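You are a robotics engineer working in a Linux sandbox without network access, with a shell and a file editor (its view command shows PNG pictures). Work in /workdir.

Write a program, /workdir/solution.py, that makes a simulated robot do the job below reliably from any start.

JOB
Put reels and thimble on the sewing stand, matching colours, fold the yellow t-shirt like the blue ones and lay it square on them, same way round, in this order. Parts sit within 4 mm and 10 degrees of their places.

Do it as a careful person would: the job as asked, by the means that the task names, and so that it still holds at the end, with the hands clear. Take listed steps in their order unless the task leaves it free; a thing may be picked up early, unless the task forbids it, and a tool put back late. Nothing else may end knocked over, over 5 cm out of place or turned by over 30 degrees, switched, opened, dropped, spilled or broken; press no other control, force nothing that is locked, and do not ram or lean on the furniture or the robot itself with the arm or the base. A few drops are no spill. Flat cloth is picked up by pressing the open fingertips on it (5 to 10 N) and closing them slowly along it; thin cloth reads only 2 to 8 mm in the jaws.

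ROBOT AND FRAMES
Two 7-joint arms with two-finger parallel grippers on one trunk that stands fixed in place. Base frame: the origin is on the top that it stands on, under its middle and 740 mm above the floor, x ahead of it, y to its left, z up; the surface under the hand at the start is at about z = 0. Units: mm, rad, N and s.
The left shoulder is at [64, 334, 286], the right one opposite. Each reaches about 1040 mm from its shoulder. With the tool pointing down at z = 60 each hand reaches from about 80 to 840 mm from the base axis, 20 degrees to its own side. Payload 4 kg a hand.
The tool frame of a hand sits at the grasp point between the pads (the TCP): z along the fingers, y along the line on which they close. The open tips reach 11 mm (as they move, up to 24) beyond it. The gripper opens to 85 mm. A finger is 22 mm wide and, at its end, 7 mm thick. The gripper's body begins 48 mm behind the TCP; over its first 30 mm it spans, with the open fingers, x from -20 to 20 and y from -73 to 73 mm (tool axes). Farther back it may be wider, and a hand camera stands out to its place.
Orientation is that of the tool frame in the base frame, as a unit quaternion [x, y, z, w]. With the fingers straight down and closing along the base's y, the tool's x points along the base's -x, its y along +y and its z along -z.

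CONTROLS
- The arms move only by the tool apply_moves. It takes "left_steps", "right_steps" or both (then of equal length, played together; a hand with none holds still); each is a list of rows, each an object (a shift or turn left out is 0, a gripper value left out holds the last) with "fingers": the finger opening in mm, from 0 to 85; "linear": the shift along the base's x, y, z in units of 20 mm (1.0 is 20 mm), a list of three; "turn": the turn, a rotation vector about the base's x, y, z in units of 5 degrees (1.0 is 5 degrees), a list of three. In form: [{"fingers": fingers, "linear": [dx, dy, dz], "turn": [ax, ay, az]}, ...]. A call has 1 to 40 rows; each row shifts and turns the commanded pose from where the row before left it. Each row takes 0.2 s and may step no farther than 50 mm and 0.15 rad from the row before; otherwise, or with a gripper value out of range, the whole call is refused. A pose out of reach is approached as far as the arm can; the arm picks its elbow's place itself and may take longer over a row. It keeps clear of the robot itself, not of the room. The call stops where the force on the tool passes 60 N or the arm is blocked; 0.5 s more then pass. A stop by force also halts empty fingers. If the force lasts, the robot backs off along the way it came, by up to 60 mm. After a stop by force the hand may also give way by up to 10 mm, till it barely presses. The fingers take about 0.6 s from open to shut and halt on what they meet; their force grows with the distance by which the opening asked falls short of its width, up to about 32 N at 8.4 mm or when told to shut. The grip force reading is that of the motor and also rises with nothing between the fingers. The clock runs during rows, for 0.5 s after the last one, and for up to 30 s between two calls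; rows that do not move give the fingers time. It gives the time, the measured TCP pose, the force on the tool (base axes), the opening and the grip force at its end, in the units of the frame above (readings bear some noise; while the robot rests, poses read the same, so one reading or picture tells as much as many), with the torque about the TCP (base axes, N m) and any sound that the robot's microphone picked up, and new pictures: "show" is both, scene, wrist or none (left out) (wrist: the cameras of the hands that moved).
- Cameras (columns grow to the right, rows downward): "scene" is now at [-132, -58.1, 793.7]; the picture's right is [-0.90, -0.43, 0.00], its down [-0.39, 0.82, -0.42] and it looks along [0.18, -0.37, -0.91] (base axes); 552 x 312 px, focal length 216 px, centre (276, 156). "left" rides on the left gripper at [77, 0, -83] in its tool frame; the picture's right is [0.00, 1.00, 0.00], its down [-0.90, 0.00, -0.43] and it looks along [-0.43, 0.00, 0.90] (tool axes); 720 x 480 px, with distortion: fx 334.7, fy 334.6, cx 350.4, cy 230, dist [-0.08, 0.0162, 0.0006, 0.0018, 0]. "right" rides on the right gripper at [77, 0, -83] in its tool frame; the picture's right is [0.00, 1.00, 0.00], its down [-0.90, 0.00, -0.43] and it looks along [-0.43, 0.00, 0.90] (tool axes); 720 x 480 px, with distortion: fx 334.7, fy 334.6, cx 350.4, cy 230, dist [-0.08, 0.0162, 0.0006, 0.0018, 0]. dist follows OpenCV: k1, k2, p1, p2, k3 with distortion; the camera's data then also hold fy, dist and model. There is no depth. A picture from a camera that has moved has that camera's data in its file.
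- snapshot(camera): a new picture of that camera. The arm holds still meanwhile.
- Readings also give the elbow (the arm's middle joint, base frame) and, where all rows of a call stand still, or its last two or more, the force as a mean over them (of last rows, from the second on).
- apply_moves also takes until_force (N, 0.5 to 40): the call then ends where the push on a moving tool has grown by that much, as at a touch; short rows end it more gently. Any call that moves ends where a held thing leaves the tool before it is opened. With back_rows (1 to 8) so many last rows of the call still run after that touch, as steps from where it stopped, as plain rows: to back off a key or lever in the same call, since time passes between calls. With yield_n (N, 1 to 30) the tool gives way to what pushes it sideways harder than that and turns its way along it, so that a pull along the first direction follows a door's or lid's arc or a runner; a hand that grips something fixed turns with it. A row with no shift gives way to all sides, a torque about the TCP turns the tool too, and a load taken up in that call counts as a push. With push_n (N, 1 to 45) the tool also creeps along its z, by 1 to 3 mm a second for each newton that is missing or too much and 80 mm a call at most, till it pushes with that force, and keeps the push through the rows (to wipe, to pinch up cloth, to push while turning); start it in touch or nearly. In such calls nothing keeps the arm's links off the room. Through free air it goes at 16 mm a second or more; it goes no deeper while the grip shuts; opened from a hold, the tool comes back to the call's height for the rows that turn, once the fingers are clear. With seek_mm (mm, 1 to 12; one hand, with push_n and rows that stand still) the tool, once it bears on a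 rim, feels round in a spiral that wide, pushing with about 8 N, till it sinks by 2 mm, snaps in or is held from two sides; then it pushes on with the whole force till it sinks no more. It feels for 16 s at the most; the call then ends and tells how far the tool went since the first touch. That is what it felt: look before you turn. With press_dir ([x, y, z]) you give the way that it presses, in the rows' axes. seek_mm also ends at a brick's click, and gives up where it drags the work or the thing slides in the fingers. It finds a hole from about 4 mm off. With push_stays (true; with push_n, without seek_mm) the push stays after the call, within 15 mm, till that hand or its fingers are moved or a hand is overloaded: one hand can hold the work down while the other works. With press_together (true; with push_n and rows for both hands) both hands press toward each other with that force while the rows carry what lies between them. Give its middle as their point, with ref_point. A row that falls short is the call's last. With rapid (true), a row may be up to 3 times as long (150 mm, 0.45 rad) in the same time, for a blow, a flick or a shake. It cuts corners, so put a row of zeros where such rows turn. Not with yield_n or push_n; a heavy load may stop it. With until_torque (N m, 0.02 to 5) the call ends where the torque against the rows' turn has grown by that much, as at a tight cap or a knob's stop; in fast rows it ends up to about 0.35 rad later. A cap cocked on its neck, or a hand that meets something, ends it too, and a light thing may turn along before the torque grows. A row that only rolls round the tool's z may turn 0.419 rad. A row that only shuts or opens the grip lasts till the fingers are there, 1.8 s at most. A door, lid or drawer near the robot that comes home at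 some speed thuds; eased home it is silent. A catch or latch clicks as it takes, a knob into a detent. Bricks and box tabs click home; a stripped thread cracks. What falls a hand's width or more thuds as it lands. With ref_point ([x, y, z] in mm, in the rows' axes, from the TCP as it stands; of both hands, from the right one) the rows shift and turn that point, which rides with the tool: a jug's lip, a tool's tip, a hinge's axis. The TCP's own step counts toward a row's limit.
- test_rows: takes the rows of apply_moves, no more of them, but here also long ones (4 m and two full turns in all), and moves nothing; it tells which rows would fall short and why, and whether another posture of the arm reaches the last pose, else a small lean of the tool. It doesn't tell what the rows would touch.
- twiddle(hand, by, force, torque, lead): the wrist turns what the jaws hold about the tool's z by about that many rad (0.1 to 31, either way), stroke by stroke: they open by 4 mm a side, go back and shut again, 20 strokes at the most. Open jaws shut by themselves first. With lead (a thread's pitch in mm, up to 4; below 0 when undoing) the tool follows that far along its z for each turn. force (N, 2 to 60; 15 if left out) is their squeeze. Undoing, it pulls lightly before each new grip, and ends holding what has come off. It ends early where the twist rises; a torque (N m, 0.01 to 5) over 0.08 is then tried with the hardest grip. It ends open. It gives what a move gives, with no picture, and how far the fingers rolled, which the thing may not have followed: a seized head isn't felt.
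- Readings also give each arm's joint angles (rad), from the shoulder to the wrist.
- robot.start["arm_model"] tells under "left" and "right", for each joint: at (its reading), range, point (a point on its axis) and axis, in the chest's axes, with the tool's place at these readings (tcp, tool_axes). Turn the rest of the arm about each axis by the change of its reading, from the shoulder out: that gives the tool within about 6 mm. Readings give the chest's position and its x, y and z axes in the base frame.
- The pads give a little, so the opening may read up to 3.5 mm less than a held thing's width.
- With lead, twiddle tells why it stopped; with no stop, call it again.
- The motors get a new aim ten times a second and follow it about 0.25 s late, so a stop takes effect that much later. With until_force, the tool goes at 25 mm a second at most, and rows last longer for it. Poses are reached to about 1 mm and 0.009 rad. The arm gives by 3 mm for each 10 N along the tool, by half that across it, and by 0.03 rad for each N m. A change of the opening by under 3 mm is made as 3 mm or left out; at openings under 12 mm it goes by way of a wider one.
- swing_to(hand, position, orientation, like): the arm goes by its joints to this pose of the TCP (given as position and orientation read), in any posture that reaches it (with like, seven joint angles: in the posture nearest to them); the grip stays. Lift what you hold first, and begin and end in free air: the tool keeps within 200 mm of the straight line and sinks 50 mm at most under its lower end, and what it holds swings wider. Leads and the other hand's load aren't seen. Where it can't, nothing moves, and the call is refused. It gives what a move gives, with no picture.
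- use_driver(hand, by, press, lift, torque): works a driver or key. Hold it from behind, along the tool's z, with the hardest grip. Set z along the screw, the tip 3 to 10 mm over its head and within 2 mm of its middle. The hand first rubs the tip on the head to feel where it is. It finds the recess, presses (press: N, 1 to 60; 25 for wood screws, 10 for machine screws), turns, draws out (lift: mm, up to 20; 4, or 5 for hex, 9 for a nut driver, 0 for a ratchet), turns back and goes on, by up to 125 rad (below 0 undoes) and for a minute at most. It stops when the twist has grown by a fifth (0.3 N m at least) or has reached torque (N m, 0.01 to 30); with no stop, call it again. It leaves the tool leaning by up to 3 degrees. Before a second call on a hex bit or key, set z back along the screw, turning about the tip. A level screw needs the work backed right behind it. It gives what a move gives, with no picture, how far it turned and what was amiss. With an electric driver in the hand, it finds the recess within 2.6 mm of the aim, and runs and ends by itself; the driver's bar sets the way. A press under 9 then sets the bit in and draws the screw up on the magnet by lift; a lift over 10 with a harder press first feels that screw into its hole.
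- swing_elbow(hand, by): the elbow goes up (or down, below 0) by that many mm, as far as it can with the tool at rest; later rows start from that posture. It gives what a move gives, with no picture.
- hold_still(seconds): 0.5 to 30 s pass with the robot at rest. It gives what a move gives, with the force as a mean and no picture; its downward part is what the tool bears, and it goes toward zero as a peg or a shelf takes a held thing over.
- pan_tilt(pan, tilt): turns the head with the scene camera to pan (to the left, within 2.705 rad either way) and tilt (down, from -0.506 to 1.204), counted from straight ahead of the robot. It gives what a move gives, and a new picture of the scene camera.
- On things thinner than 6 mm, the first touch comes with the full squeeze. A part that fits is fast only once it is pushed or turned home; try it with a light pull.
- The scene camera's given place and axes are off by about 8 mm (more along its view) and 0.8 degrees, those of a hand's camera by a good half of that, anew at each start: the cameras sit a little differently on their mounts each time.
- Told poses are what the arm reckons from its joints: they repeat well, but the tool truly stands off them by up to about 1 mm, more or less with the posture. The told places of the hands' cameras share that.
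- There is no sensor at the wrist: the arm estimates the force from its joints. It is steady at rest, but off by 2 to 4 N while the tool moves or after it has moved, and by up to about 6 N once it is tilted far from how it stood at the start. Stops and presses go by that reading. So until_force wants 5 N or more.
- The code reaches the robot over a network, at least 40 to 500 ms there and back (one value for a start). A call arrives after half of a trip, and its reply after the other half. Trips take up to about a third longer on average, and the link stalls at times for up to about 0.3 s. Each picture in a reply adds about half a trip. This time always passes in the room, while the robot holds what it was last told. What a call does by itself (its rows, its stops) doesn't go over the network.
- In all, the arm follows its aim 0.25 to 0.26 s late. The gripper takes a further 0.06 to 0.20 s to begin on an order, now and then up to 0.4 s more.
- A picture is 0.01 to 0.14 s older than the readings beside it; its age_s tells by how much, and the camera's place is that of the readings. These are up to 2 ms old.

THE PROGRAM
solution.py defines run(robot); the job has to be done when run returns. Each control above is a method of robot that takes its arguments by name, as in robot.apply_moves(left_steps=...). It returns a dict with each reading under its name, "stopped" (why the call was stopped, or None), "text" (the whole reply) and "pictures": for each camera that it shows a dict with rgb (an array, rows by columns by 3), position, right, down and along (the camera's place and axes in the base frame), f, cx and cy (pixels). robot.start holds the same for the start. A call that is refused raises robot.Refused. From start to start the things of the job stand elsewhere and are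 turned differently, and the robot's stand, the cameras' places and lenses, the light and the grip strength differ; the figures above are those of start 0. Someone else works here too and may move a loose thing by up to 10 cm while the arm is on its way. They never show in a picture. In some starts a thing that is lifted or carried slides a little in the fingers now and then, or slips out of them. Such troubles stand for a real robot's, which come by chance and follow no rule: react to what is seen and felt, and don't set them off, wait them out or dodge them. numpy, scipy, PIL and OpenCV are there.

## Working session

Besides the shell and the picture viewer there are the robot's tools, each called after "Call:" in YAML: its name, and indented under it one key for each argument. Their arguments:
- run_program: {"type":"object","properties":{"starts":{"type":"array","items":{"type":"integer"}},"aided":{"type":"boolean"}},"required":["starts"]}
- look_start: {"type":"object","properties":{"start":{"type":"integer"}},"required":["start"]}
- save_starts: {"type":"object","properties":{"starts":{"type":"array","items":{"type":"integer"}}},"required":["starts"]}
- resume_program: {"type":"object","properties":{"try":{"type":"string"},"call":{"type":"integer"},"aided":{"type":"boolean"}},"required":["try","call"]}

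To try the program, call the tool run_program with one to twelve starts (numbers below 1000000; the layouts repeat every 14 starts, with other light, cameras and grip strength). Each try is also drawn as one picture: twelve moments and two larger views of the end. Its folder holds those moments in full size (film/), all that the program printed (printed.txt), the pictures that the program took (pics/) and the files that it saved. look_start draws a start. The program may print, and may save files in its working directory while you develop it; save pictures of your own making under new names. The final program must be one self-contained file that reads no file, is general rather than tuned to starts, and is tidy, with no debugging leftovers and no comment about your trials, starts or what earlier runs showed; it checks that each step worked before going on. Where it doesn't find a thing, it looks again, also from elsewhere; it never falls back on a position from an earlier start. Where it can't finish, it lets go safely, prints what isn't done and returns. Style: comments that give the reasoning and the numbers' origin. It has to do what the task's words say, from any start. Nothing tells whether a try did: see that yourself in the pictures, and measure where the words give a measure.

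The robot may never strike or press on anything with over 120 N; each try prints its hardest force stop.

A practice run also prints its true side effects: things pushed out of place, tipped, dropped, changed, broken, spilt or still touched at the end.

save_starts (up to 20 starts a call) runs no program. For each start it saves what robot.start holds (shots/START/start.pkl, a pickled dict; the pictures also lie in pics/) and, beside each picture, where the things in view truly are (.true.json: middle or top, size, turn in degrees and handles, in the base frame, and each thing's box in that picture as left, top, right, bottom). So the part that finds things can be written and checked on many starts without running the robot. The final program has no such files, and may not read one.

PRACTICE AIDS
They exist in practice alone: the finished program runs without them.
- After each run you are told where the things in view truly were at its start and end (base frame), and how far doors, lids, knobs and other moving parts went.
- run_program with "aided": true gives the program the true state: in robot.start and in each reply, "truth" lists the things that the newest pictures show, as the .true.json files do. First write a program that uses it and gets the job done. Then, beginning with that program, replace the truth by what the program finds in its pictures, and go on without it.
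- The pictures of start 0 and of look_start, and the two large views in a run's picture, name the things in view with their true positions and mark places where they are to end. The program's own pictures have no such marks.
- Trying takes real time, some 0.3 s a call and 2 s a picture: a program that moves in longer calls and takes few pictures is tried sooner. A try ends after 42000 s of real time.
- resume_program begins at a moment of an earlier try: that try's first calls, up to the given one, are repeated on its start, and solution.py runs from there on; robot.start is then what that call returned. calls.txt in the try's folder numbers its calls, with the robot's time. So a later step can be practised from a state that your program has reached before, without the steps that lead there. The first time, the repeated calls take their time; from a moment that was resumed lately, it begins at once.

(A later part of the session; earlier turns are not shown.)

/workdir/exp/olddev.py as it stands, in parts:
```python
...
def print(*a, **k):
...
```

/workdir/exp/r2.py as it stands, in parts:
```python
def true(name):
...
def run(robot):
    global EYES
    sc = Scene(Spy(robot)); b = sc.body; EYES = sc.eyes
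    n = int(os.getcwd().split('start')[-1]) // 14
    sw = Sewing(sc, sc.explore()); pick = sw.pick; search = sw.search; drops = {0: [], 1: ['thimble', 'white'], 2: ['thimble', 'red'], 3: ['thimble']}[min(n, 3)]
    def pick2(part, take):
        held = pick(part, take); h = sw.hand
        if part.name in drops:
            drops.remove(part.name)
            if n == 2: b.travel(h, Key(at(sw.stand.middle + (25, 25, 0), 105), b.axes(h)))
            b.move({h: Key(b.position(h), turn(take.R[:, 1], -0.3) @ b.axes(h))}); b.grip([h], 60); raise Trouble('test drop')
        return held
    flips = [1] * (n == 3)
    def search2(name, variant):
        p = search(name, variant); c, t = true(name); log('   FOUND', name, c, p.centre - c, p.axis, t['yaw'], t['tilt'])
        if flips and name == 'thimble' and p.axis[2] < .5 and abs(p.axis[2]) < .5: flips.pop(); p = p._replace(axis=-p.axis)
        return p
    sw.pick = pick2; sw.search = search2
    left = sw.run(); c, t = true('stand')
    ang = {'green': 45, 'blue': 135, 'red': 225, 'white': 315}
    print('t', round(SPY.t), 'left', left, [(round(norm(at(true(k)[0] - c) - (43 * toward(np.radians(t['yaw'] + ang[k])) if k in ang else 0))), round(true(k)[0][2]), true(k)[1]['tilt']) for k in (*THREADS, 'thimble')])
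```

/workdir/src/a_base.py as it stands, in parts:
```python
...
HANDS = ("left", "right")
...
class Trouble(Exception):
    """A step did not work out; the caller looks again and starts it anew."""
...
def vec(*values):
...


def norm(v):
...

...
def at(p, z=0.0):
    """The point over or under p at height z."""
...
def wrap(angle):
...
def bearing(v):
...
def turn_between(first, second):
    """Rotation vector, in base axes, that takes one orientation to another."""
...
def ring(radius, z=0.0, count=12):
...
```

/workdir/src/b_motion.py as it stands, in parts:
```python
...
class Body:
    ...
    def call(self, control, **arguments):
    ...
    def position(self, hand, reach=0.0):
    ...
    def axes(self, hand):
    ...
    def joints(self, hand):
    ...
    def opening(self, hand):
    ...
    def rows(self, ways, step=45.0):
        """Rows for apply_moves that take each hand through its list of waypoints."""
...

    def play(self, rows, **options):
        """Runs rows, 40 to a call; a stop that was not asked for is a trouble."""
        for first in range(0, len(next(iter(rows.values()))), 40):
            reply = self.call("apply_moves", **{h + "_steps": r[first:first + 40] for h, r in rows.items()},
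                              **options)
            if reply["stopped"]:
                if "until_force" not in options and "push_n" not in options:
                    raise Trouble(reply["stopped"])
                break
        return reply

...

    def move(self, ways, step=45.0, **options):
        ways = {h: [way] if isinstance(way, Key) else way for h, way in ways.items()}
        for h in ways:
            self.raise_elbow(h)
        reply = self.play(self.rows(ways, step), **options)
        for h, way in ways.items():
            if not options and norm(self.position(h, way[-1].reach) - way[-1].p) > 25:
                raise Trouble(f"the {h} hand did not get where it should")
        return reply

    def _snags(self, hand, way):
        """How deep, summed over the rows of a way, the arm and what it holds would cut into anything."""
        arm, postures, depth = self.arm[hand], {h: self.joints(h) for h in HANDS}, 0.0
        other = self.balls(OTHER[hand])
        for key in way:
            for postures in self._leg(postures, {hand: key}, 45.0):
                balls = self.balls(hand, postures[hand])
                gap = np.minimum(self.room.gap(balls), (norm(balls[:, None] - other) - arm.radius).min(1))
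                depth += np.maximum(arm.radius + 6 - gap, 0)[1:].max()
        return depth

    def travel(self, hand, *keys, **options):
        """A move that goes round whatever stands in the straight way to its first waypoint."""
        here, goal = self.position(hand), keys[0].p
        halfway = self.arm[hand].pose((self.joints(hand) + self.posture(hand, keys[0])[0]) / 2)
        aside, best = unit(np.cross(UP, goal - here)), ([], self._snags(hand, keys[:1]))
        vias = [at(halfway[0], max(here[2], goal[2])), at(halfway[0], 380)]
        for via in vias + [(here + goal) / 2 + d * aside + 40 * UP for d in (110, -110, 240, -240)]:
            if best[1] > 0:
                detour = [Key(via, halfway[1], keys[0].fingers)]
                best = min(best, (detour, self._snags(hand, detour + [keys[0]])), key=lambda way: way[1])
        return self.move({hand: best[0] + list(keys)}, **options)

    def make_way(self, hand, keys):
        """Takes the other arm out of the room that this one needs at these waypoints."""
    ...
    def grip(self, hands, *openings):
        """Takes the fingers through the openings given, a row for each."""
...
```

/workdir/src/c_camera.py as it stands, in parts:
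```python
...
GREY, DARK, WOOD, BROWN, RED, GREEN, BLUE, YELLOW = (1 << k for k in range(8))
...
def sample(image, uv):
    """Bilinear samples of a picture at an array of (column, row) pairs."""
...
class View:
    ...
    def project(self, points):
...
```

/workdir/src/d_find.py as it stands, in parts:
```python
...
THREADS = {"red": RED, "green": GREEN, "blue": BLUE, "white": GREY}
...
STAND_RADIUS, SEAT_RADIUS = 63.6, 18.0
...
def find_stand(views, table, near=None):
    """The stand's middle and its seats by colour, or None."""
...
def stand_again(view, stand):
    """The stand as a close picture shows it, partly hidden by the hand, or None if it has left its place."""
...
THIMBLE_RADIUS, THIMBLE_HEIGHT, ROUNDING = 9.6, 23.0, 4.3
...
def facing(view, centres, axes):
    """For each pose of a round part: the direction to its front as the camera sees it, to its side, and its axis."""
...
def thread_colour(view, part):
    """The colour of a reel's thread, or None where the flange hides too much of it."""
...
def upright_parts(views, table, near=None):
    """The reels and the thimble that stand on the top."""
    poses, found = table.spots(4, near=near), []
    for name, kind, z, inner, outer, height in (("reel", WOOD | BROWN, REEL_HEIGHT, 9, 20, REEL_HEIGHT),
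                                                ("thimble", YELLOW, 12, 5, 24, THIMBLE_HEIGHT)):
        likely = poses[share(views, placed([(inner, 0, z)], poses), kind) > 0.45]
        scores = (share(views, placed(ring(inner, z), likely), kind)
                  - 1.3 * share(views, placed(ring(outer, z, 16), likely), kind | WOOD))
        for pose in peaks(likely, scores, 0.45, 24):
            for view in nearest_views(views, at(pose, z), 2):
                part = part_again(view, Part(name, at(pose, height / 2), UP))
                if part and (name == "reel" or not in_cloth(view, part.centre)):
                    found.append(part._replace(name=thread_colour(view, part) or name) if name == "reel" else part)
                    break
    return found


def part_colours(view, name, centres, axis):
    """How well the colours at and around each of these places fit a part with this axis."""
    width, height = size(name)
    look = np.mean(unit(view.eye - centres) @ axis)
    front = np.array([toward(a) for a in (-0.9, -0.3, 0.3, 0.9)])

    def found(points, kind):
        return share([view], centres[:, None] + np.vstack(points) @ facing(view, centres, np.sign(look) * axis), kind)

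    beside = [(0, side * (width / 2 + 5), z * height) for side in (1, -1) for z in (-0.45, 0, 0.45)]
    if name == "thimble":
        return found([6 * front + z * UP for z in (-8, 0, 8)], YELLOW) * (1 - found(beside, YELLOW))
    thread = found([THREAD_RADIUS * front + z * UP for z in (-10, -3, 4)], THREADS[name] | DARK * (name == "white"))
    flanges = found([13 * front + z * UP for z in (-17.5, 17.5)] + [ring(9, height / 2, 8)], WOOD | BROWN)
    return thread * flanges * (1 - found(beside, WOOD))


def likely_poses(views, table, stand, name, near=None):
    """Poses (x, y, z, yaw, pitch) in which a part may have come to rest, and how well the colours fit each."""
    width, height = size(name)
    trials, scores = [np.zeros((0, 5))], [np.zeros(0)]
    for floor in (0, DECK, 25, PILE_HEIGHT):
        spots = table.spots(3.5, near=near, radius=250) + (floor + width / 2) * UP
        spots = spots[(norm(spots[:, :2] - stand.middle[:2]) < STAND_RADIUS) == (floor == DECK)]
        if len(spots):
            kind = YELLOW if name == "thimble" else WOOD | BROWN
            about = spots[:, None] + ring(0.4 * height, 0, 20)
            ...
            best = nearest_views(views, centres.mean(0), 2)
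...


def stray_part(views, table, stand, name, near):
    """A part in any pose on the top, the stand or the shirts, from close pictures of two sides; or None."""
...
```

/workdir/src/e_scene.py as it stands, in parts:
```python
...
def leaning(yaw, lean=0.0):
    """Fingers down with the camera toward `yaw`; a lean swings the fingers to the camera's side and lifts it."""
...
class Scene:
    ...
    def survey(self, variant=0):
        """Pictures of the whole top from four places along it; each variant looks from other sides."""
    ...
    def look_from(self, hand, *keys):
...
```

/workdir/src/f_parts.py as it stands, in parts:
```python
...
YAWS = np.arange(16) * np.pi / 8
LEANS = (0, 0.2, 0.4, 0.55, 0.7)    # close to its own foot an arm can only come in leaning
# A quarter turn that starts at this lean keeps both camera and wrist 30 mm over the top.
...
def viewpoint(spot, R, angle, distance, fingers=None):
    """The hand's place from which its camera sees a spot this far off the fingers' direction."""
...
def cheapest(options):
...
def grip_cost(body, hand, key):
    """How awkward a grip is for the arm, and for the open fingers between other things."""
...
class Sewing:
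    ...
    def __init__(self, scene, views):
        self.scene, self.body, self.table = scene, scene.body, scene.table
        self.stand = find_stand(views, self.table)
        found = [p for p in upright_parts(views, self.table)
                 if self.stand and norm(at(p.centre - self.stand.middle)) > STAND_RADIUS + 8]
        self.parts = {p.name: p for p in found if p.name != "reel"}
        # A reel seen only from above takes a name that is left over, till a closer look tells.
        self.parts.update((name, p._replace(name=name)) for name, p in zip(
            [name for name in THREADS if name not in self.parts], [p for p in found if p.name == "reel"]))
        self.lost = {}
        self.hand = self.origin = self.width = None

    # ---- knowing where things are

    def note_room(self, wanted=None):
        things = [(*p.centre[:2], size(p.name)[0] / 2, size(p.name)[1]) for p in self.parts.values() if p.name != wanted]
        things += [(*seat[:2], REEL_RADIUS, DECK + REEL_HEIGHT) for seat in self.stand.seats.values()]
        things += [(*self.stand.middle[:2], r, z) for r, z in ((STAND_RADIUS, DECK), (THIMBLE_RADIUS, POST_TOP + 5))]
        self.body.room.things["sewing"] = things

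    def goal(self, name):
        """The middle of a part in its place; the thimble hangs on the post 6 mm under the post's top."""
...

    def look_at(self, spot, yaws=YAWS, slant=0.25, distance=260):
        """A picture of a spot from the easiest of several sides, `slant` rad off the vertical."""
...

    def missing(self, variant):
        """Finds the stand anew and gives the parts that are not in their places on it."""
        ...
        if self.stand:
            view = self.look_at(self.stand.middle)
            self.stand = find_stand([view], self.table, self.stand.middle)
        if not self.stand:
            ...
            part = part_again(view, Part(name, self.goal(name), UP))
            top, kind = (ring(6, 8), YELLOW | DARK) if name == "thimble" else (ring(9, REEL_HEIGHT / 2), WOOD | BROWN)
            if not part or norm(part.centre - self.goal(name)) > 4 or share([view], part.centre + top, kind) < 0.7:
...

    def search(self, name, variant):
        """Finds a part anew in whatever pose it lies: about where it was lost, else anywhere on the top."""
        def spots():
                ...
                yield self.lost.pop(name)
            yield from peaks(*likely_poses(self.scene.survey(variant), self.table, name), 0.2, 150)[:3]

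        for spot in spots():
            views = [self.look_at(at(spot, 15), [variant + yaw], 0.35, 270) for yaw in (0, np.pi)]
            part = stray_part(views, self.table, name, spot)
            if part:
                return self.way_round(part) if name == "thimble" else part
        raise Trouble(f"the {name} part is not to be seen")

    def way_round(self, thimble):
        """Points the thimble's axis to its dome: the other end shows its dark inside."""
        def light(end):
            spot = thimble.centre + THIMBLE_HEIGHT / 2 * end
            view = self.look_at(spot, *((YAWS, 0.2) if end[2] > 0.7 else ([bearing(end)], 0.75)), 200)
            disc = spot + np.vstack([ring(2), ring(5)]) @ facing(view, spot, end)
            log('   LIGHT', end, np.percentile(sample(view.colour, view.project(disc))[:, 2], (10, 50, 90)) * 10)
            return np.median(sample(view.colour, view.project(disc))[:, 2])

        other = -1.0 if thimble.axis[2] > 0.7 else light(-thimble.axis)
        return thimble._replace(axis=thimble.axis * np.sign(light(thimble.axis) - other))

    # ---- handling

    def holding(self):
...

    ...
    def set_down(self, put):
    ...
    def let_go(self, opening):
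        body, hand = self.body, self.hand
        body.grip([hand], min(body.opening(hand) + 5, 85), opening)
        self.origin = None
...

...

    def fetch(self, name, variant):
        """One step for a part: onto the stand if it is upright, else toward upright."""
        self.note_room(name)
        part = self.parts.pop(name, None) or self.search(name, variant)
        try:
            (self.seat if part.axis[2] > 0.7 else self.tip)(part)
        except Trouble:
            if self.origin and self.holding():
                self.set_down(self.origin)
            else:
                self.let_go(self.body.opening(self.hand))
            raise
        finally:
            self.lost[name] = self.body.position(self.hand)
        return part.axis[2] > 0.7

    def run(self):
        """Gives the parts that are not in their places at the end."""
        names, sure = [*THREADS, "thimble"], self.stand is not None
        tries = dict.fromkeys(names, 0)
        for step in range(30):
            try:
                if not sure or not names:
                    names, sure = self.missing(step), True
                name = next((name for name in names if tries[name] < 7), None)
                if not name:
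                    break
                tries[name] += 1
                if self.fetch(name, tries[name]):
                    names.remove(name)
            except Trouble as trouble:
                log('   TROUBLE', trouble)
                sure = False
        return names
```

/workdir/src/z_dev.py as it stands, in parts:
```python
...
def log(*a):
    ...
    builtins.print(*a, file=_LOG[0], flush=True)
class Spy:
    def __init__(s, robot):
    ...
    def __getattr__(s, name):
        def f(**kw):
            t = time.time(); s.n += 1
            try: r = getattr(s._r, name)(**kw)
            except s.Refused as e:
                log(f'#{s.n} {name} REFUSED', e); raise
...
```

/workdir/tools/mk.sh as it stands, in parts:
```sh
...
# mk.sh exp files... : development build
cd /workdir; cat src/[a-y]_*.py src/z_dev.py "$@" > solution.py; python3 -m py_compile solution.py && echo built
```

View /workdir/pics/m.png

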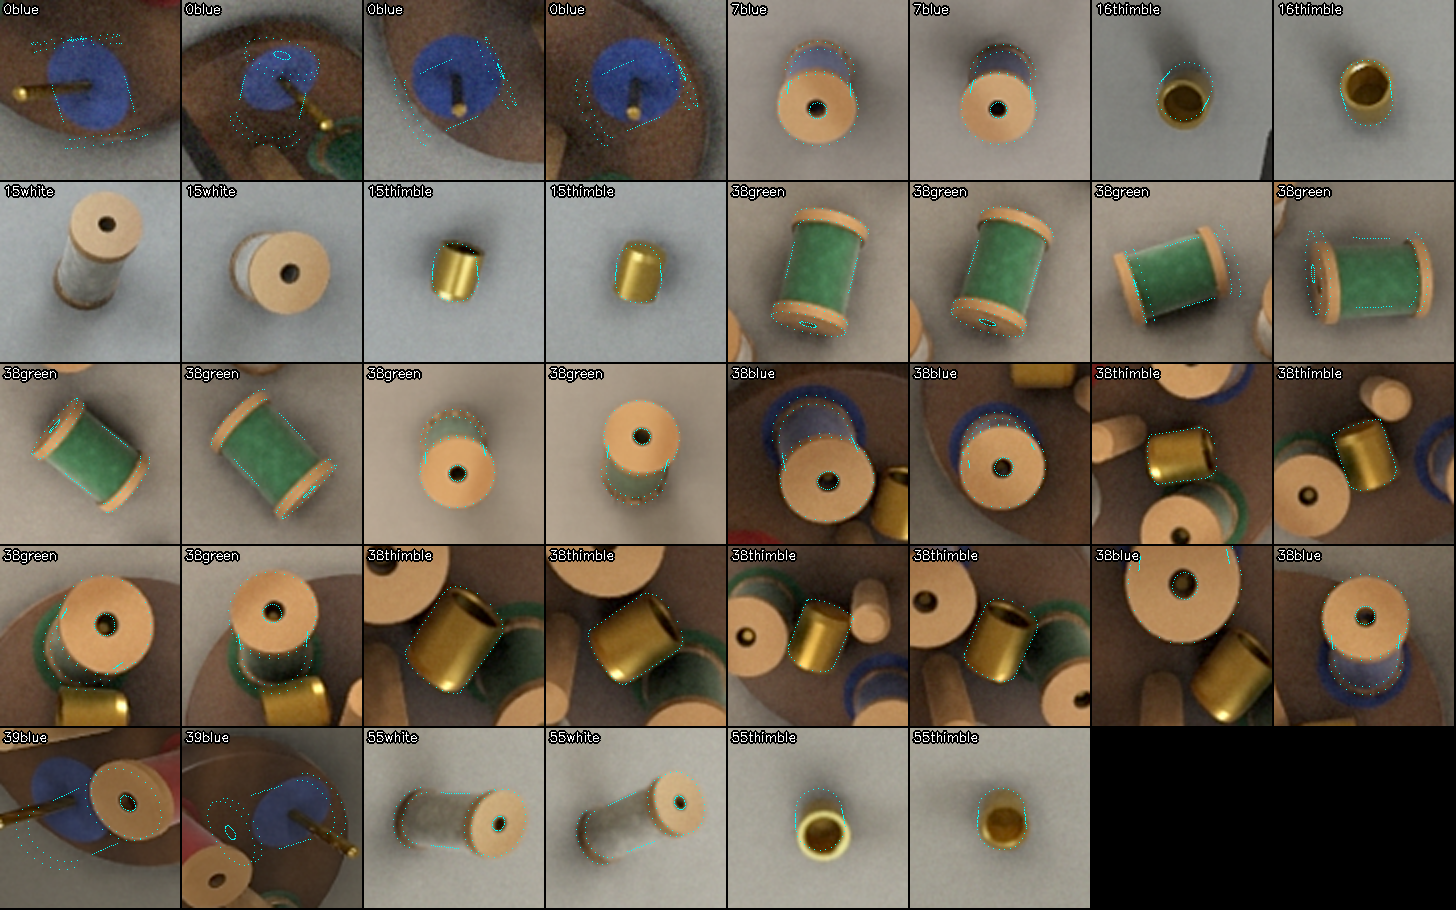

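```bash
cd /workdir && python3 - <<'E'
s=open('src/d_find.py').read()
s=s.replace("[ring(9, height / 2, 8)], WOOD | BROWN)","[ring(9, height / 2, 8)], WOOD)").replace('kind = YELLOW if name == "thimble" else WOOD | BROWN','kind = YELLOW if name == "thimble" else WOOD')
s=s.replace('''                    found.append(part._replace(name=thread_colour(view, part) or name) if name == "reel" else part)
''','''                    found.append(part._replace(name=thread_colour(view, part) or name) if name == "reel" else part)
''')
open('src/d_find.py','w').write(s)

s=open('src/b_motion.py').read()
a=s.index('    def play(self'); b=s.index('    def move(self')
s=s[:a]+'''    def play(self, rows, show="none", **options):
        """Runs rows, at most 40 or about 70 degrees of turning to a call; a stop not asked for is a trouble."""
        count = len(next(iter(rows.values())))
        turning = max(sum(norm(row.get("turn", [0])) for row in r) for r in rows.values())
        for some in np.array_split(np.arange(count), max(-(-count // 40), round(turning / 14))):
            for hand in rows if turning > 1 else ():
                self.raise_elbow(hand)
            reply = self.call("apply_moves", **{h + "_steps": [r[k] for k in some] for h, r in rows.items()},
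                              show=show if some[-1] == count - 1 else "none", **options)
            if reply["stopped"]:
                if "until_force" not in options and "push_n" not in options:
                    raise Trouble(reply["stopped"])
                break
        return reply

    def raise_elbow(self, hand):
        """Turns of the tool swing the elbow sideways, while the plans count on it being within 10 cm of the top."""
        q = self.joints(hand)
        if abs(q[2]) * (0.25 + abs(np.sin(q[1]))) > 0.42:
            self.call("swing_elbow", hand=hand, by=150)

'''+s[b:]
s=s.replace('''        for h in ways:
            self.raise_elbow(h)
        reply = self.play(self.rows(ways, step), **options)
        for h, way in ways.items():
            if not options and norm''','''        reply = self.play(self.rows(ways, step), **options)
        for h, way in ways.items():
            if not reply["stopped"] and norm''')
s=s.replace('''"""How deep, summed over the rows of a way, the arm and what it holds would cut into anything."""
        arm, postures, depth = self.arm[hand], {h: self.joints(h) for h in HANDS}, 0.0''','''"""How deep the arm would cut into a margin of 6 mm around anything, row by row."""
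        arm, postures, depths = self.arm[hand], {h: self.joints(h) for h in HANDS}, []''').replace('''                depth += np.maximum(arm.radius + 6 - gap, 0)[1:].max()
        return depth''','''                depths.append(np.maximum(arm.radius + 6 - gap, 0)[1:].max())
        return depths''').replace("if best[1] > 0:","if any(best[1]):").replace('''key=lambda way: way[1])
        return self.move''','''key=lambda way: sum(way[1]))
        if max(best[1]) > max(best[1][0], 16):  # the balls are up to 10 mm bulkier than the arm
            raise Trouble(f"there is no free way for the {hand} hand")
        return self.move''')
open('src/b_motion.py','w').write(s)

s=open('src/f_parts.py').read()
s=s.replace("LEANS = (0, 0.2, 0.4, 0.55, 0.7)    # close","LEANS = (0, -0.2, 0.2, -0.35, 0.4, 0.55, 0.7)   # close")
a=s.index('        self.stand = find_stand(views, self.table)\n        found'); b=s.index('    def note_room')
s=s[:a]+'''        self.stand = find_stand(views, self.table)
        self.glimpsed = [p.centre for p in upright_parts(views, self.table)]
        self.parts, self.lost = {}, {}
        self.hand = self.origin = self.width = None

    # ---- knowing where things are

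    def name_parts(self):
        """The survey shows the reels from above and to 1 cm; their threads need a closer look from aside."""
        def off_stand(point):
            return norm(at(point - self.stand.middle)) > STAND_RADIUS + 8

        while self.glimpsed:
            spot = self.glimpsed.pop()
            if off_stand(spot) and all(norm(p.centre - spot) > 18 for p in self.parts.values()):
                found = upright_parts([self.look_at(spot, 0.5, 290)], self.table, spot)
                self.parts.update((p.name, p) for p in found if p.name != "reel" and off_stand(p.centre))

'''+s[b:]
a=s.index('    def look_at('); b=s.index('    def missing(')
s=s[:a]+'''    def look_at(self, spot, slant, distance, sides=YAWS):
        """A picture of a spot, `slant` rad off the vertical, from as near to one of some sides as an arm can."""
        options = []
        for hand in sorted(HANDS, key=lambda h: norm(self.body.arm[h].shoulder - spot)):
            if not options or cheapest(options)[0] > 0.6:
                for yaw in sides[0] + YAWS[::2]:
                    for R, angle in ((leaning(yaw, 0.45 - slant), 0.45), (leaning(yaw + np.pi, 0.15 + slant), 0.15)):
                        key = viewpoint(spot, R, angle, distance, 85)
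                        cost = grip_cost(self.body, hand, key) + 0.5 * np.abs(wrap(yaw - vec(*sides))).min() ** 2
                        options.append((cost + 0.02 * norm(turn_between(self.body.axes(hand), R)), hand, key))
        _, hand, key = cheapest(options)
        self.body.make_way(hand, [key])
        return self.scene.look_from(hand, key)

'''+s[b:]
s=s.replace('''            view = self.look_at(self.stand.middle)
            self.stand = find_stand([view], self.table, self.stand.middle)''','''            view = self.look_at(self.stand.middle, 0.22, 260)
            self.stand = find_stand([view], self.table, self.stand.middle) or stand_again(view, self.stand)''')
s=s.replace("(ring(6, 8), YELLOW | DARK)","(ring(6, 9), YELLOW)")
s=s.replace('''likely_poses(self.scene.survey(variant), self.table, name), 0.2, 150)[:3]''','''likely_poses(self.scene.survey(variant), self.table, self.stand, name), 0.12, 150)[:3]''')
s=s.replace('''            views = [self.look_at(at(spot, 15), [variant + yaw], 0.35, 270) for yaw in (0, np.pi)]
            part = stray_part(views, self.table, name, spot)
            if part:
''','''            for _ in range(2):  # far off the middle of the pictures the pose is too rough
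                views = [self.look_at(at(spot, 15), 0.5, 280)]
                views.append(self.look_at(at(spot, 15), 0.5, 280, bearing(views[0].eye - spot[:3]) + vec(2, -2)))
                part = stray_part(views, self.table, self.stand, name, spot)
                if not part or norm(part.centre[:2] - spot[:2]) < 90:
                    break
                spot = part.centre
            if part:
''')
a=s.index('        def light(end)'); b=s.index('    # ---- handling')
s=s[:a]+'''        def light(end):
            spot = thimble.centre + THIMBLE_HEIGHT / 2 * end
            view = self.look_at(spot, 0.2, 200) if end[2] > 0.7 else self.look_at(spot, 0.75, 220, [bearing(end)])
            disc = spot + np.vstack([ring(2), ring(5)]) @ facing(view, spot, end)
            return np.median(sample(view.colour, view.project(disc))[:, 2])

        # From above, the dome is at least as bright as the top, and the inside half as bright at most.
        other = np.log(0.7) if thimble.axis[2] > 0.7 else light(-thimble.axis)
        return thimble._replace(axis=thimble.axis * np.sign(light(thimble.axis) - other))

'''+s[b:]
a=s.index('    def fetch(')
s=s[:a]+'''    def fetch(self, name, variant):
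        """One step for a part: onto the stand if it is upright, else toward upright.  Tells whether it is on."""
        self.note_room(name)
        part = self.parts.pop(name, None) or self.search(name, variant)
        if part.axis[2] > 0.7 and norm(part.centre - self.goal(name)) < 4:
            return True
        try:
            (self.seat if part.axis[2] > 0.7 else self.tip)(part)
        except Trouble:
            if self.origin and self.holding():
                self.set_down(self.origin)
            else:
                self.let_go(self.body.opening(self.hand) + 5)
            raise
        finally:
            self.lost[name] = self.body.position(self.hand)
        return part.axis[2] > 0.7

    def run(self):
        """Gives the parts that are not in their places at the end."""
        names, doubt, checked = [*THREADS, "thimble"], self.stand is None, False
        tries = dict.fromkeys(names, 0)
        for step in range(24):
            try:
                if doubt:
                    names, doubt, checked = self.missing(step), False, True
                self.name_parts()
                name = next((name for name in names if tries[name] < 7), None)
                if not name and checked:
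                    break
                doubt, checked = not name, False
                if name:
                    tries[name] += 1
                    if self.fetch(name, tries[name]):
                        names.remove(name)
            except Trouble as trouble:
                log('   TROUBLE', trouble)
                doubt = True
        return names
'''
s=s.replace("body.grip([hand], min(body.opening(hand) + 5, 85), opening)","body.grip([hand], *np.minimum((body.opening(hand) + 5, opening), 85))")
open('src/f_parts.py','w').write(s)
s=open('src/z_dev.py').read()
s=s.replace("            t = time.time(); s.n += 1\n","            t = time.time(); s.n += 1\n            if t - T0 > LIMIT[0]: raise TimeUp()\n").replace("class Spy:","T0 = time.time(); LIMIT = [1e9]\nclass TimeUp(BaseException): pass\nclass Spy:")
open('src/z_dev.py','w').write(s)
s=open('exp/r2.py').read()
s=s.replace("    left = sw.run(); c, t = true('stand')","    LIMIT[0] = 600\n    try: left = sw.run()\n    except TimeUp: left = 'TIMEUP'\n    c, t = true('stand')").replace("print('t', round(SPY.t),","print('t', round(SPY.t), round(time.time() - T0),").replace("1: ['thimble', 'white'], 2: ['thimble', 'red']","1: ['thimble'], 2: ['red']")
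open('exp/r2.py','w').write(s)
E
tools/mk.sh exp/r2.py; python3 /tmp/o7.py 0 7 39 22 | cut -c1-500
```

```text
built
0 gre v01 t0 None | blu v10 t0 None | blu v00 t0 None
7 gre v11 t0 None | blu v11 t90 [-0.3  0.   1.1] a0 | blu v11 t180 [-0.2  1.5 -4. ] a1
39 red v11 t0 [ 0.6 -0.2  0. ] a1 | red v11 t90 [ 1.  -0.9  1.1] a0 | red v11 t0 [-0.3  0.9  0. ] a1 | blu v11 t0 None | blu v00 t0 None
22 red v11 t0 [-0.3 -0.5  0. ] a1 | whi v11 t0 [ 0.4 -1.4  0. ] a1 | whi v11 t90 [ 2.5 -1.3  1.1] a0 | whi v11 t179 None | thi v10 t88 [-3.4  0.4 -0.4] a0 | thi v11 t0 [ 1.4 -1.  -0.5] a1
```

Call:
run_program:
  starts: [1,10,13,8,15,16,39,54]
  aided: true

```text
start 1: the program ran to its end; ended at 221 s after 92 calls; force stops 0; side effects: none; picture: runs/014_start1/film.png
truly, at the start (base frame, mm): sewing stand middle [282.0, -581.0, 31.0], turned -64.0 degrees; green thread reel middle [447.0, -422.0, 19.0], turned 62.0 degrees; blue thread reel middle [315.0, -786.0, 19.0], turned 93.0 degrees; red thread reel middle [443.0, -778.0, 19.0], turned 87.0 degrees; white thread reel middle [356.0, -716.0, 19.0], turned -21.0 degrees; brass thimble middle [478.0, -621.0, 12.0], turned 67.0 degrees; yellow t-shirt middle [345.0, -308.0, 33.0], its own corners (two of the hem, then the upper outer ends) [[338.0, -374.0, 2.0], [358.0, -347.0, 1.0], [329.0, -235.0, 1.0], [368.0, -388.0, 1.0]], the middle of its top edge [308.0, -351.0, 30.0], 21% lying open; folded blue t-shirt middle [317.0, 47.0, 31.0], turned 82.0 degrees; leaflet middle [-80.0, -657.0, 133.0], turned 88.0 degrees; folded blue t-shirt middle [319.0, 61.0, 10.0], turned 80.0 degrees
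truly, at the end (base frame, mm): sewing stand middle [280.0, -581.0, 31.0], turned -60.0 degrees; green thread reel middle [322.0, -592.0, 35.0], turned 43.0 degrees; blue thread reel middle [292.0, -539.0, 35.0], turned 94.0 degrees; red thread reel middle [239.0, -570.0, 35.0], turned 91.0 degrees; white thread reel middle [268.0, -622.0, 35.0], turned -23.0 degrees; brass thimble middle [279.0, -581.0, 56.0], turned 41.0 degrees; yellow t-shirt middle [345.0, -308.0, 33.0], its own corners (two of the hem, then the upper outer ends) [[338.0, -374.0, 2.0], [358.0, -347.0, 1.0], [329.0, -235.0, 1.0], [368.0, -388.0, 1.0]], the middle of its top edge [308.0, -351.0, 30.0], 21% lying open; leaflet middle [-80.0, -657.0, 133.0], turned 88.0 degrees; folded blue t-shirt middle [317.0, 47.0, 31.0], turned 82.0 degrees; folded blue t-shirt middle [319.0, 61.0, 10.0], turned 80.0 degrees
t 221 328 left [] [(1, 35, 0), (0, 35, 0), (1, 35, 0), (1, 35, 0), (1, 56, 0)]

start 10: the program ran to its end; ended at 200 s after 100 calls; force stops 0; side effects: none; picture: runs/014_start10/film.png
truly, at the start (base frame, mm): sewing stand middle [0.0, -161.0, 31.0], turned -16.0 degrees; green thread reel middle [281.0, -194.0, 19.0], turned -172.0 degrees; blue thread reel middle [221.0, -69.0, 19.0], turned -158.0 degrees; red thread reel middle [326.0, -99.0, 19.0], turned 149.0 degrees; white thread reel middle [200.0, -220.0, 19.0], turned 93.0 degrees; yellow t-shirt middle [201.0, 144.0, 33.0], its own corners (two of the hem, then the upper outer ends) [[221.0, 81.0, 2.0], [228.0, 114.0, 1.0], [157.0, 205.0, 1.0], [254.0, 81.0, 1.0]], the middle of its top edge [184.0, 90.0, 30.0], 21% lying open
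truly, at the end (base frame, mm): sewing stand middle [0.0, -162.0, 31.0], turned -16.0 degrees; green thread reel middle [38.0, -141.0, 35.0], turned -106.0 degrees; blue thread reel middle [-20.0, -124.0, 35.0], turned -90.0 degrees; red thread reel middle [-39.0, -183.0, 35.0], turned 178.0 degrees; white thread reel middle [21.0, -200.0, 35.0], turned 158.0 degrees; brass thimble middle [1.0, -161.0, 56.0], turned -22.0 degrees; yellow t-shirt middle [201.0, 144.0, 33.0], its own corners (two of the hem, then the upper outer ends) [[221.0, 81.0, 2.0], [228.0, 114.0, 1.0], [157.0, 205.0, 1.0], [254.0, 81.0, 1.0]], the middle of its top edge [184.0, 90.0, 30.0], 21% lying open; leaflet middle [-229.0, -164.0, 133.0], turned 94.0 degrees
t 200 253 left [] [(1, 35, 0), (0, 35, 0), (1, 35, 0), (0, 35, 0), (1, 56, 0)]

start 13: the program ran to its end; ended at 176 s after 75 calls; force stops 0; side effects: none; picture: runs/014_start13/film.png
truly, at the start (base frame, mm): sewing stand middle [124.0, -625.0, 31.0], turned 120.0 degrees; green thread reel middle [440.0, -459.0, 19.0], turned -105.0 degrees; blue thread reel middle [497.0, -673.0, 19.0], turned -74.0 degrees; red thread reel middle [270.0, -578.0, 19.0], turned -141.0 degrees; white thread reel middle [355.0, -400.0, 19.0], turned 82.0 degrees; brass thimble middle [453.0, -632.0, 12.0], turned -95.0 degrees; yellow t-shirt middle [230.0, -243.0, 33.0], its own corners (two of the hem, then the upper outer ends) [[204.0, -304.0, 2.0], [231.0, -284.0, 1.0], [237.0, -169.0, 1.0], [229.0, -326.0, 1.0]], the middle of its top edge [182.0, -273.0, 31.0], 21% lying open; folded blue t-shirt middle [316.0, -3.0, 31.0], turned 76.0 degrees; folded blue t-shirt middle [320.0, 6.0, 10.0], turned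 73.0 degrees
truly, at the end (base frame, mm): sewing stand middle [127.0, -630.0, 31.0], turned 117.0 degrees; green thread reel middle [87.0, -616.0, 35.0], turned -129.0 degrees; blue thread reel middle [115.0, -671.0, 35.0], turned -114.0 degrees; red thread reel middle [169.0, -643.0, 35.0], turned -167.0 degrees; white thread reel middle [140.0, -588.0, 35.0], turned 43.0 degrees; brass thimble middle [127.0, -630.0, 56.0], turned -132.0 degrees; yellow t-shirt middle [230.0, -243.0, 33.0], its own corners (two of the hem, then the upper outer ends) [[204.0, -304.0, 2.0], [231.0, -284.0, 1.0], [237.0, -169.0, 1.0], [229.0, -326.0, 1.0]], the middle of its top edge [182.0, -273.0, 31.0], 21% lying open; leaflet middle [-95.0, -652.0, 133.0], turned 89.0 degrees; folded blue t-shirt middle [316.0, -3.0, 31.0], turned 76.0 degrees
t 176 236 left [] [(1, 35, 0), (1, 35, 0), (1, 35, 0), (1, 35, 0), (0, 56, 0)]

start 8: the program ran to its end; ended at 169 s after 81 calls; force stops 0; side effects: none; picture: runs/014_start8/film.png
truly, at the start (base frame, mm): sewing stand middle [43.0, -689.0, 31.0], turned 105.0 degrees; green thread reel middle [279.0, -743.0, 19.0], turned -140.0 degrees; blue thread reel middle [247.0, -568.0, 19.0], turned 169.0 degrees; red thread reel middle [344.0, -604.0, 19.0], turned 172.0 degrees; white thread reel middle [298.0, -667.0, 19.0], turned -40.0 degrees; brass thimble middle [391.0, -542.0, 12.0], turned -123.0 degrees; yellow t-shirt middle [231.0, -303.0, 33.0], its own corners (two of the hem, then the upper outer ends) [[247.0, -367.0, 2.0], [256.0, -335.0, 1.0], [191.0, -240.0, 1.0], [280.0, -370.0, 1.0]], the middle of its top edge [211.0, -356.0, 30.0], 21% lying open; folded blue t-shirt middle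 [221.0, 66.0, 31.0], turned 76.0 degrees; folded blue t-shirt middle [225.0, 75.0, 10.0], turned 73.0 degrees
truly, at the end (base frame, mm): sewing stand middle [44.0, -691.0, 31.0], turned 103.0 degrees; green thread reel middle [8.0, -668.0, 35.0], turned -156.0 degrees; blue thread reel middle [22.0, -727.0, 35.0], turned 123.0 degrees; red thread reel middle [80.0, -712.0, 35.0], turned 112.0 degrees; white thread reel middle [67.0, -655.0, 35.0], turned -85.0 degrees; brass thimble middle [44.0, -692.0, 56.0], turned 167.0 degrees; yellow t-shirt middle [231.0, -303.0, 33.0], its own corners (two of the hem, then the upper outer ends) [[247.0, -367.0, 2.0], [256.0, -335.0, 1.0], [191.0, -240.0, 1.0], [280.0, -370.0, 1.0]], the middle of its top edge [211.0, -356.0, 30.0], 21% lying open; leaflet middle [-184.0, -598.0, 133.0], turned 88.0 degrees; folded blue t-shirt middle [221.0, 66.0, 31.0], turned 76.0 degrees; folded blue t-shirt middle [225.0, 75.0, 10.0], turned 73.0 degrees
t 169 215 left [] [(2, 35, 0), (1, 35, 0), (1, 35, 0), (1, 35, 0), (1, 56, 0)]

start 15: the program crashed; ended at 228 s after 86 calls; force stops 0; side effects: none; picture: runs/014_start15/film.png
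truly, at the start (base frame, mm): sewing stand middle [282.0, -581.0, 31.0], turned -64.0 degrees; green thread reel middle [447.0, -422.0, 19.0], turned 62.0 degrees; blue thread reel middle [315.0, -786.0, 19.0], turned 93.0 degrees; red thread reel middle [443.0, -778.0, 19.0], turned 87.0 degrees; white thread reel middle [356.0, -715.0, 19.0], turned -21.0 degrees; brass thimble middle [479.0, -621.0, 12.0], turned 67.0 degrees; yellow t-shirt middle [345.0, -308.0, 33.0], its own corners (two of the hem, then the upper outer ends) [[338.0, -374.0, 2.0], [358.0, -347.0, 1.0], [330.0, -235.0, 1.0], [368.0, -388.0, 1.0]], the middle of its top edge [308.0, -351.0, 30.0], 21% lying open; leaflet middle [-79.0, -657.0, 133.0], turned 88.0 degrees; folded blue t-shirt middle [317.0, 47.0, 31.0], turned 82.0 degrees; folded blue t-shirt middle [319.0, 61.0, 10.0], turned 80.0 degrees
truly, at the end (base frame, mm): sewing stand middle [285.0, -581.0, 31.0], turned -68.0 degrees; green thread reel middle [325.0, -597.0, 35.0], turned 35.0 degrees; blue thread reel middle [302.0, -541.0, 35.0], turned 87.0 degrees; red thread reel middle [247.0, -565.0, 35.0], turned 83.0 degrees; white thread reel middle [268.0, -621.0, 35.0], turned -22.0 degrees; brass thimble middle [407.0, -503.0, 12.0], turned 23.0 degrees; yellow t-shirt middle [345.0, -308.0, 33.0], its own corners (two of the hem, then the upper outer ends) [[338.0, -374.0, 2.0], [358.0, -347.0, 1.0], [330.0, -235.0, 1.0], [368.0, -388.0, 1.0]], the middle of its top edge [308.0, -351.0, 30.0], 21% lying open; folded blue t-shirt middle [317.0, 47.0, 31.0], turned 82.0 degrees; folded blue t-shirt middle [319.0, 61.0, 10.0], turned 80.0 degrees
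Traceback (most recent call last):
  File "solution.py", line 1388, in run
    try: left = sw.run()
                ~~~~~~^^
  File "solution.py", line 1310, in run
    if self.fetch(name, tries[name]):
       ~~~~~~~~~~^^^^^^^^^^^^^^^^^^^
  File "solution.py", line 1284, in fetch
    (self.seat if part.axis[2] > 0.7 else self.tip)(part)
    ~~~~~~~~~~~~~~~~~~~~~~~~~~~~~~~~~~~~~~~~~~~~~~~^^^^^^
  File "solution.py", line 1212, in tip
    for lean in LEANS + (TIPPING_LEAN,) * turns:
                        ~~~~~~~~~~~~~~~~^~~~~~~
TypeError: can't multiply sequence by non-int of type 'numpy.bool'

start 16: the program ran to its end; ended at 294 s after 129 calls; force stops 0; side effects: none; picture: runs/014_start16/film.png
truly, at the start (base frame, mm): sewing stand middle [153.0, -624.0, 31.0], turned 89.0 degrees; green thread reel middle [257.0, -412.0, 19.0], turned -67.0 degrees; blue thread reel middle [310.0, -438.0, 19.0], turned -79.0 degrees; red thread reel middle [265.0, -666.0, 19.0], turned 176.0 degrees; white thread reel middle [407.0, -468.0, 19.0], turned -24.0 degrees; brass thimble middle [314.0, -604.0, 12.0], turned 59.0 degrees; yellow t-shirt middle [270.0, -225.0, 33.0], its own corners (two of the hem, then the upper outer ends) [[281.0, -291.0, 2.0], [293.0, -260.0, 1.0], [236.0, -159.0, 1.0], [314.0, -296.0, 1.0]], the middle of its top edge [246.0, -276.0, 30.0], 21% lying open; leaflet middle [-61.0, -624.0, 133.0], turned 98.0 degrees; folded blue t-shirt middle [282.0, 69.0, 31.0], turned 105.0 degrees; folded blue t-shirt middle [279.0, 71.0, 10.0], turned 102.0 degrees
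truly, at the end (base frame, mm): sewing stand middle [154.0, -626.0, 31.0], turned 88.0 degrees; green thread reel middle [124.0, -595.0, 35.0], turned -113.0 degrees; blue thread reel middle [122.0, -656.0, 35.0], turned -148.0 degrees; red thread reel middle [183.0, -658.0, 35.0], turned 180.0 degrees; white thread reel middle [185.0, -597.0, 35.0], turned -93.0 degrees; brass thimble middle [153.0, -626.0, 56.0], turned -88.0 degrees; yellow t-shirt middle [270.0, -225.0, 33.0], its own corners (two of the hem, then the upper outer ends) [[281.0, -291.0, 2.0], [293.0, -260.0, 1.0], [236.0, -159.0, 1.0], [314.0, -296.0, 1.0]], the middle of its top edge [246.0, -276.0, 30.0], 21% lying open; leaflet middle [-61.0, -624.0, 133.0], turned 98.0 degrees; folded blue t-shirt middle [282.0, 69.0, 31.0], turned 105.0 degrees; folded blue t-shirt middle [279.0, 71.0, 10.0], turned 102.0 degrees
t 294 370 left [] [(1, 35, 0), (1, 35, 0), (1, 35, 0), (1, 35, 0), (1, 56, 0)]

start 39: the program ran to its end; ended at 310 s after 128 calls; force stops 0; side effects: none; picture: runs/014_start39/film.png
truly, at the start (base frame, mm): sewing stand middle [48.0, -580.0, 31.0], turned 123.0 degrees; green thread reel middle [203.0, -631.0, 19.0], turned 12.0 degrees; blue thread reel middle [342.0, -648.0, 19.0], turned -122.0 degrees; red thread reel middle [292.0, -544.0, 19.0], turned 81.0 degrees; white thread reel middle [325.0, -398.0, 19.0], turned 80.0 degrees; brass thimble middle [268.0, -712.0, 12.0], turned -122.0 degrees; yellow t-shirt middle [142.0, -153.0, 33.0], its own corners (two of the hem, then the upper outer ends) [[130.0, -218.0, 2.0], [151.0, -193.0, 1.0], [133.0, -79.0, 1.0], [158.0, -234.0, 1.0]], the middle of its top edge [102.0, -192.0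, 31.0], 20% lying open; leaflet middle [-221.0, -606.0, 133.0], turned 89.0 degrees
truly, at the end (base frame, mm): sewing stand middle [48.0, -580.0, 31.0], turned 123.0 degrees; green thread reel middle [7.0, -572.0, 35.0], turned -32.0 degrees; blue thread reel middle [39.0, -622.0, 35.0], turned -167.0 degrees; red thread reel middle [90.0, -590.0, 35.0], turned -23.0 degrees; white thread reel middle [58.0, -538.0, 35.0], turned 14.0 degrees; brass thimble middle [48.0, -581.0, 56.0], turned -145.0 degrees; yellow t-shirt middle [142.0, -153.0, 33.0], its own corners (two of the hem, then the upper outer ends) [[130.0, -218.0, 2.0], [151.0, -193.0, 1.0], [133.0, -79.0, 1.0], [158.0, -234.0, 1.0]], the middle of its top edge [102.0, -192.0, 31.0], 20% lying open; leaflet middle [-221.0, -606.0, 133.0], turned 89.0 degrees; folded blue t-shirt middle [200.0, 92.0, 31.0], turned 95.0 degrees; folded blue t-shirt middle [198.0, 98.0, 10.0], turned 92.0 degrees
t 310 355 left [] [(1, 35, 180), (1, 35, 0), (0, 35, 0), (1, 35, 0), (1, 56, 0)]

start 54: the program crashed; ended at 266 s after 115 calls; force stops 0; side effects: none; picture: runs/014_start54/film.png
truly, at the start (base frame, mm): sewing stand middle [170.0, -626.0, 31.0], turned 168.0 degrees; green thread reel middle [381.0, -561.0, 19.0], turned 84.0 degrees; blue thread reel middle [402.0, -806.0, 19.0], turned 110.0 degrees; red thread reel middle [430.0, -678.0, 19.0], turned 91.0 degrees; white thread reel middle [322.0, -534.0, 19.0], turned -66.0 degrees; brass thimble middle [426.0, -447.0, 12.0], turned -107.0 degrees; yellow t-shirt middle [256.0, -331.0, 33.0], its own corners (two of the hem, then the upper outer ends) [[281.0, -392.0, 2.0], [285.0, -359.0, 1.0], [208.0, -274.0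, 1.0], [314.0, -390.0, 1.0]], the middle of its top edge [244.0, -386.0, 31.0], 21% lying open; leaflet middle [-32.0, -609.0, 133.0], turned 87.0 degrees; folded blue t-shirt middle [222.0, 43.0, 31.0], turned 123.0 degrees; folded blue t-shirt middle [219.0, 54.0, 10.0], turned 121.0 degrees
truly, at the end (base frame, mm): 
Traceback (most recent call last):
  File "solution.py", line 1388, in run
    try: left = sw.run()
                ~~~~~~^^
  File "solution.py", line 1310, in run
    if self.fetch(name, tries[name]):
       ~~~~~~~~~~^^^^^^^^^^^^^^^^^^^
  File "solution.py", line 1284, in fetch
    (self.seat if part.axis[2] > 0.7 else self.tip)(part)
    ~~~~~~~~~~~~~~~~~~~~~~~~~~~~~~~~~~~~~~~~~~~~~~~^^^^^^
  File "solution.py", line 1212, in tip
    for lean in LEANS + (TIPPING_LEAN,) * turns:
                        ~~~~~~~~~~~~~~~~^~~~~~~
TypeError: can't multiply sequence by non-int of type 'numpy.bool'
```

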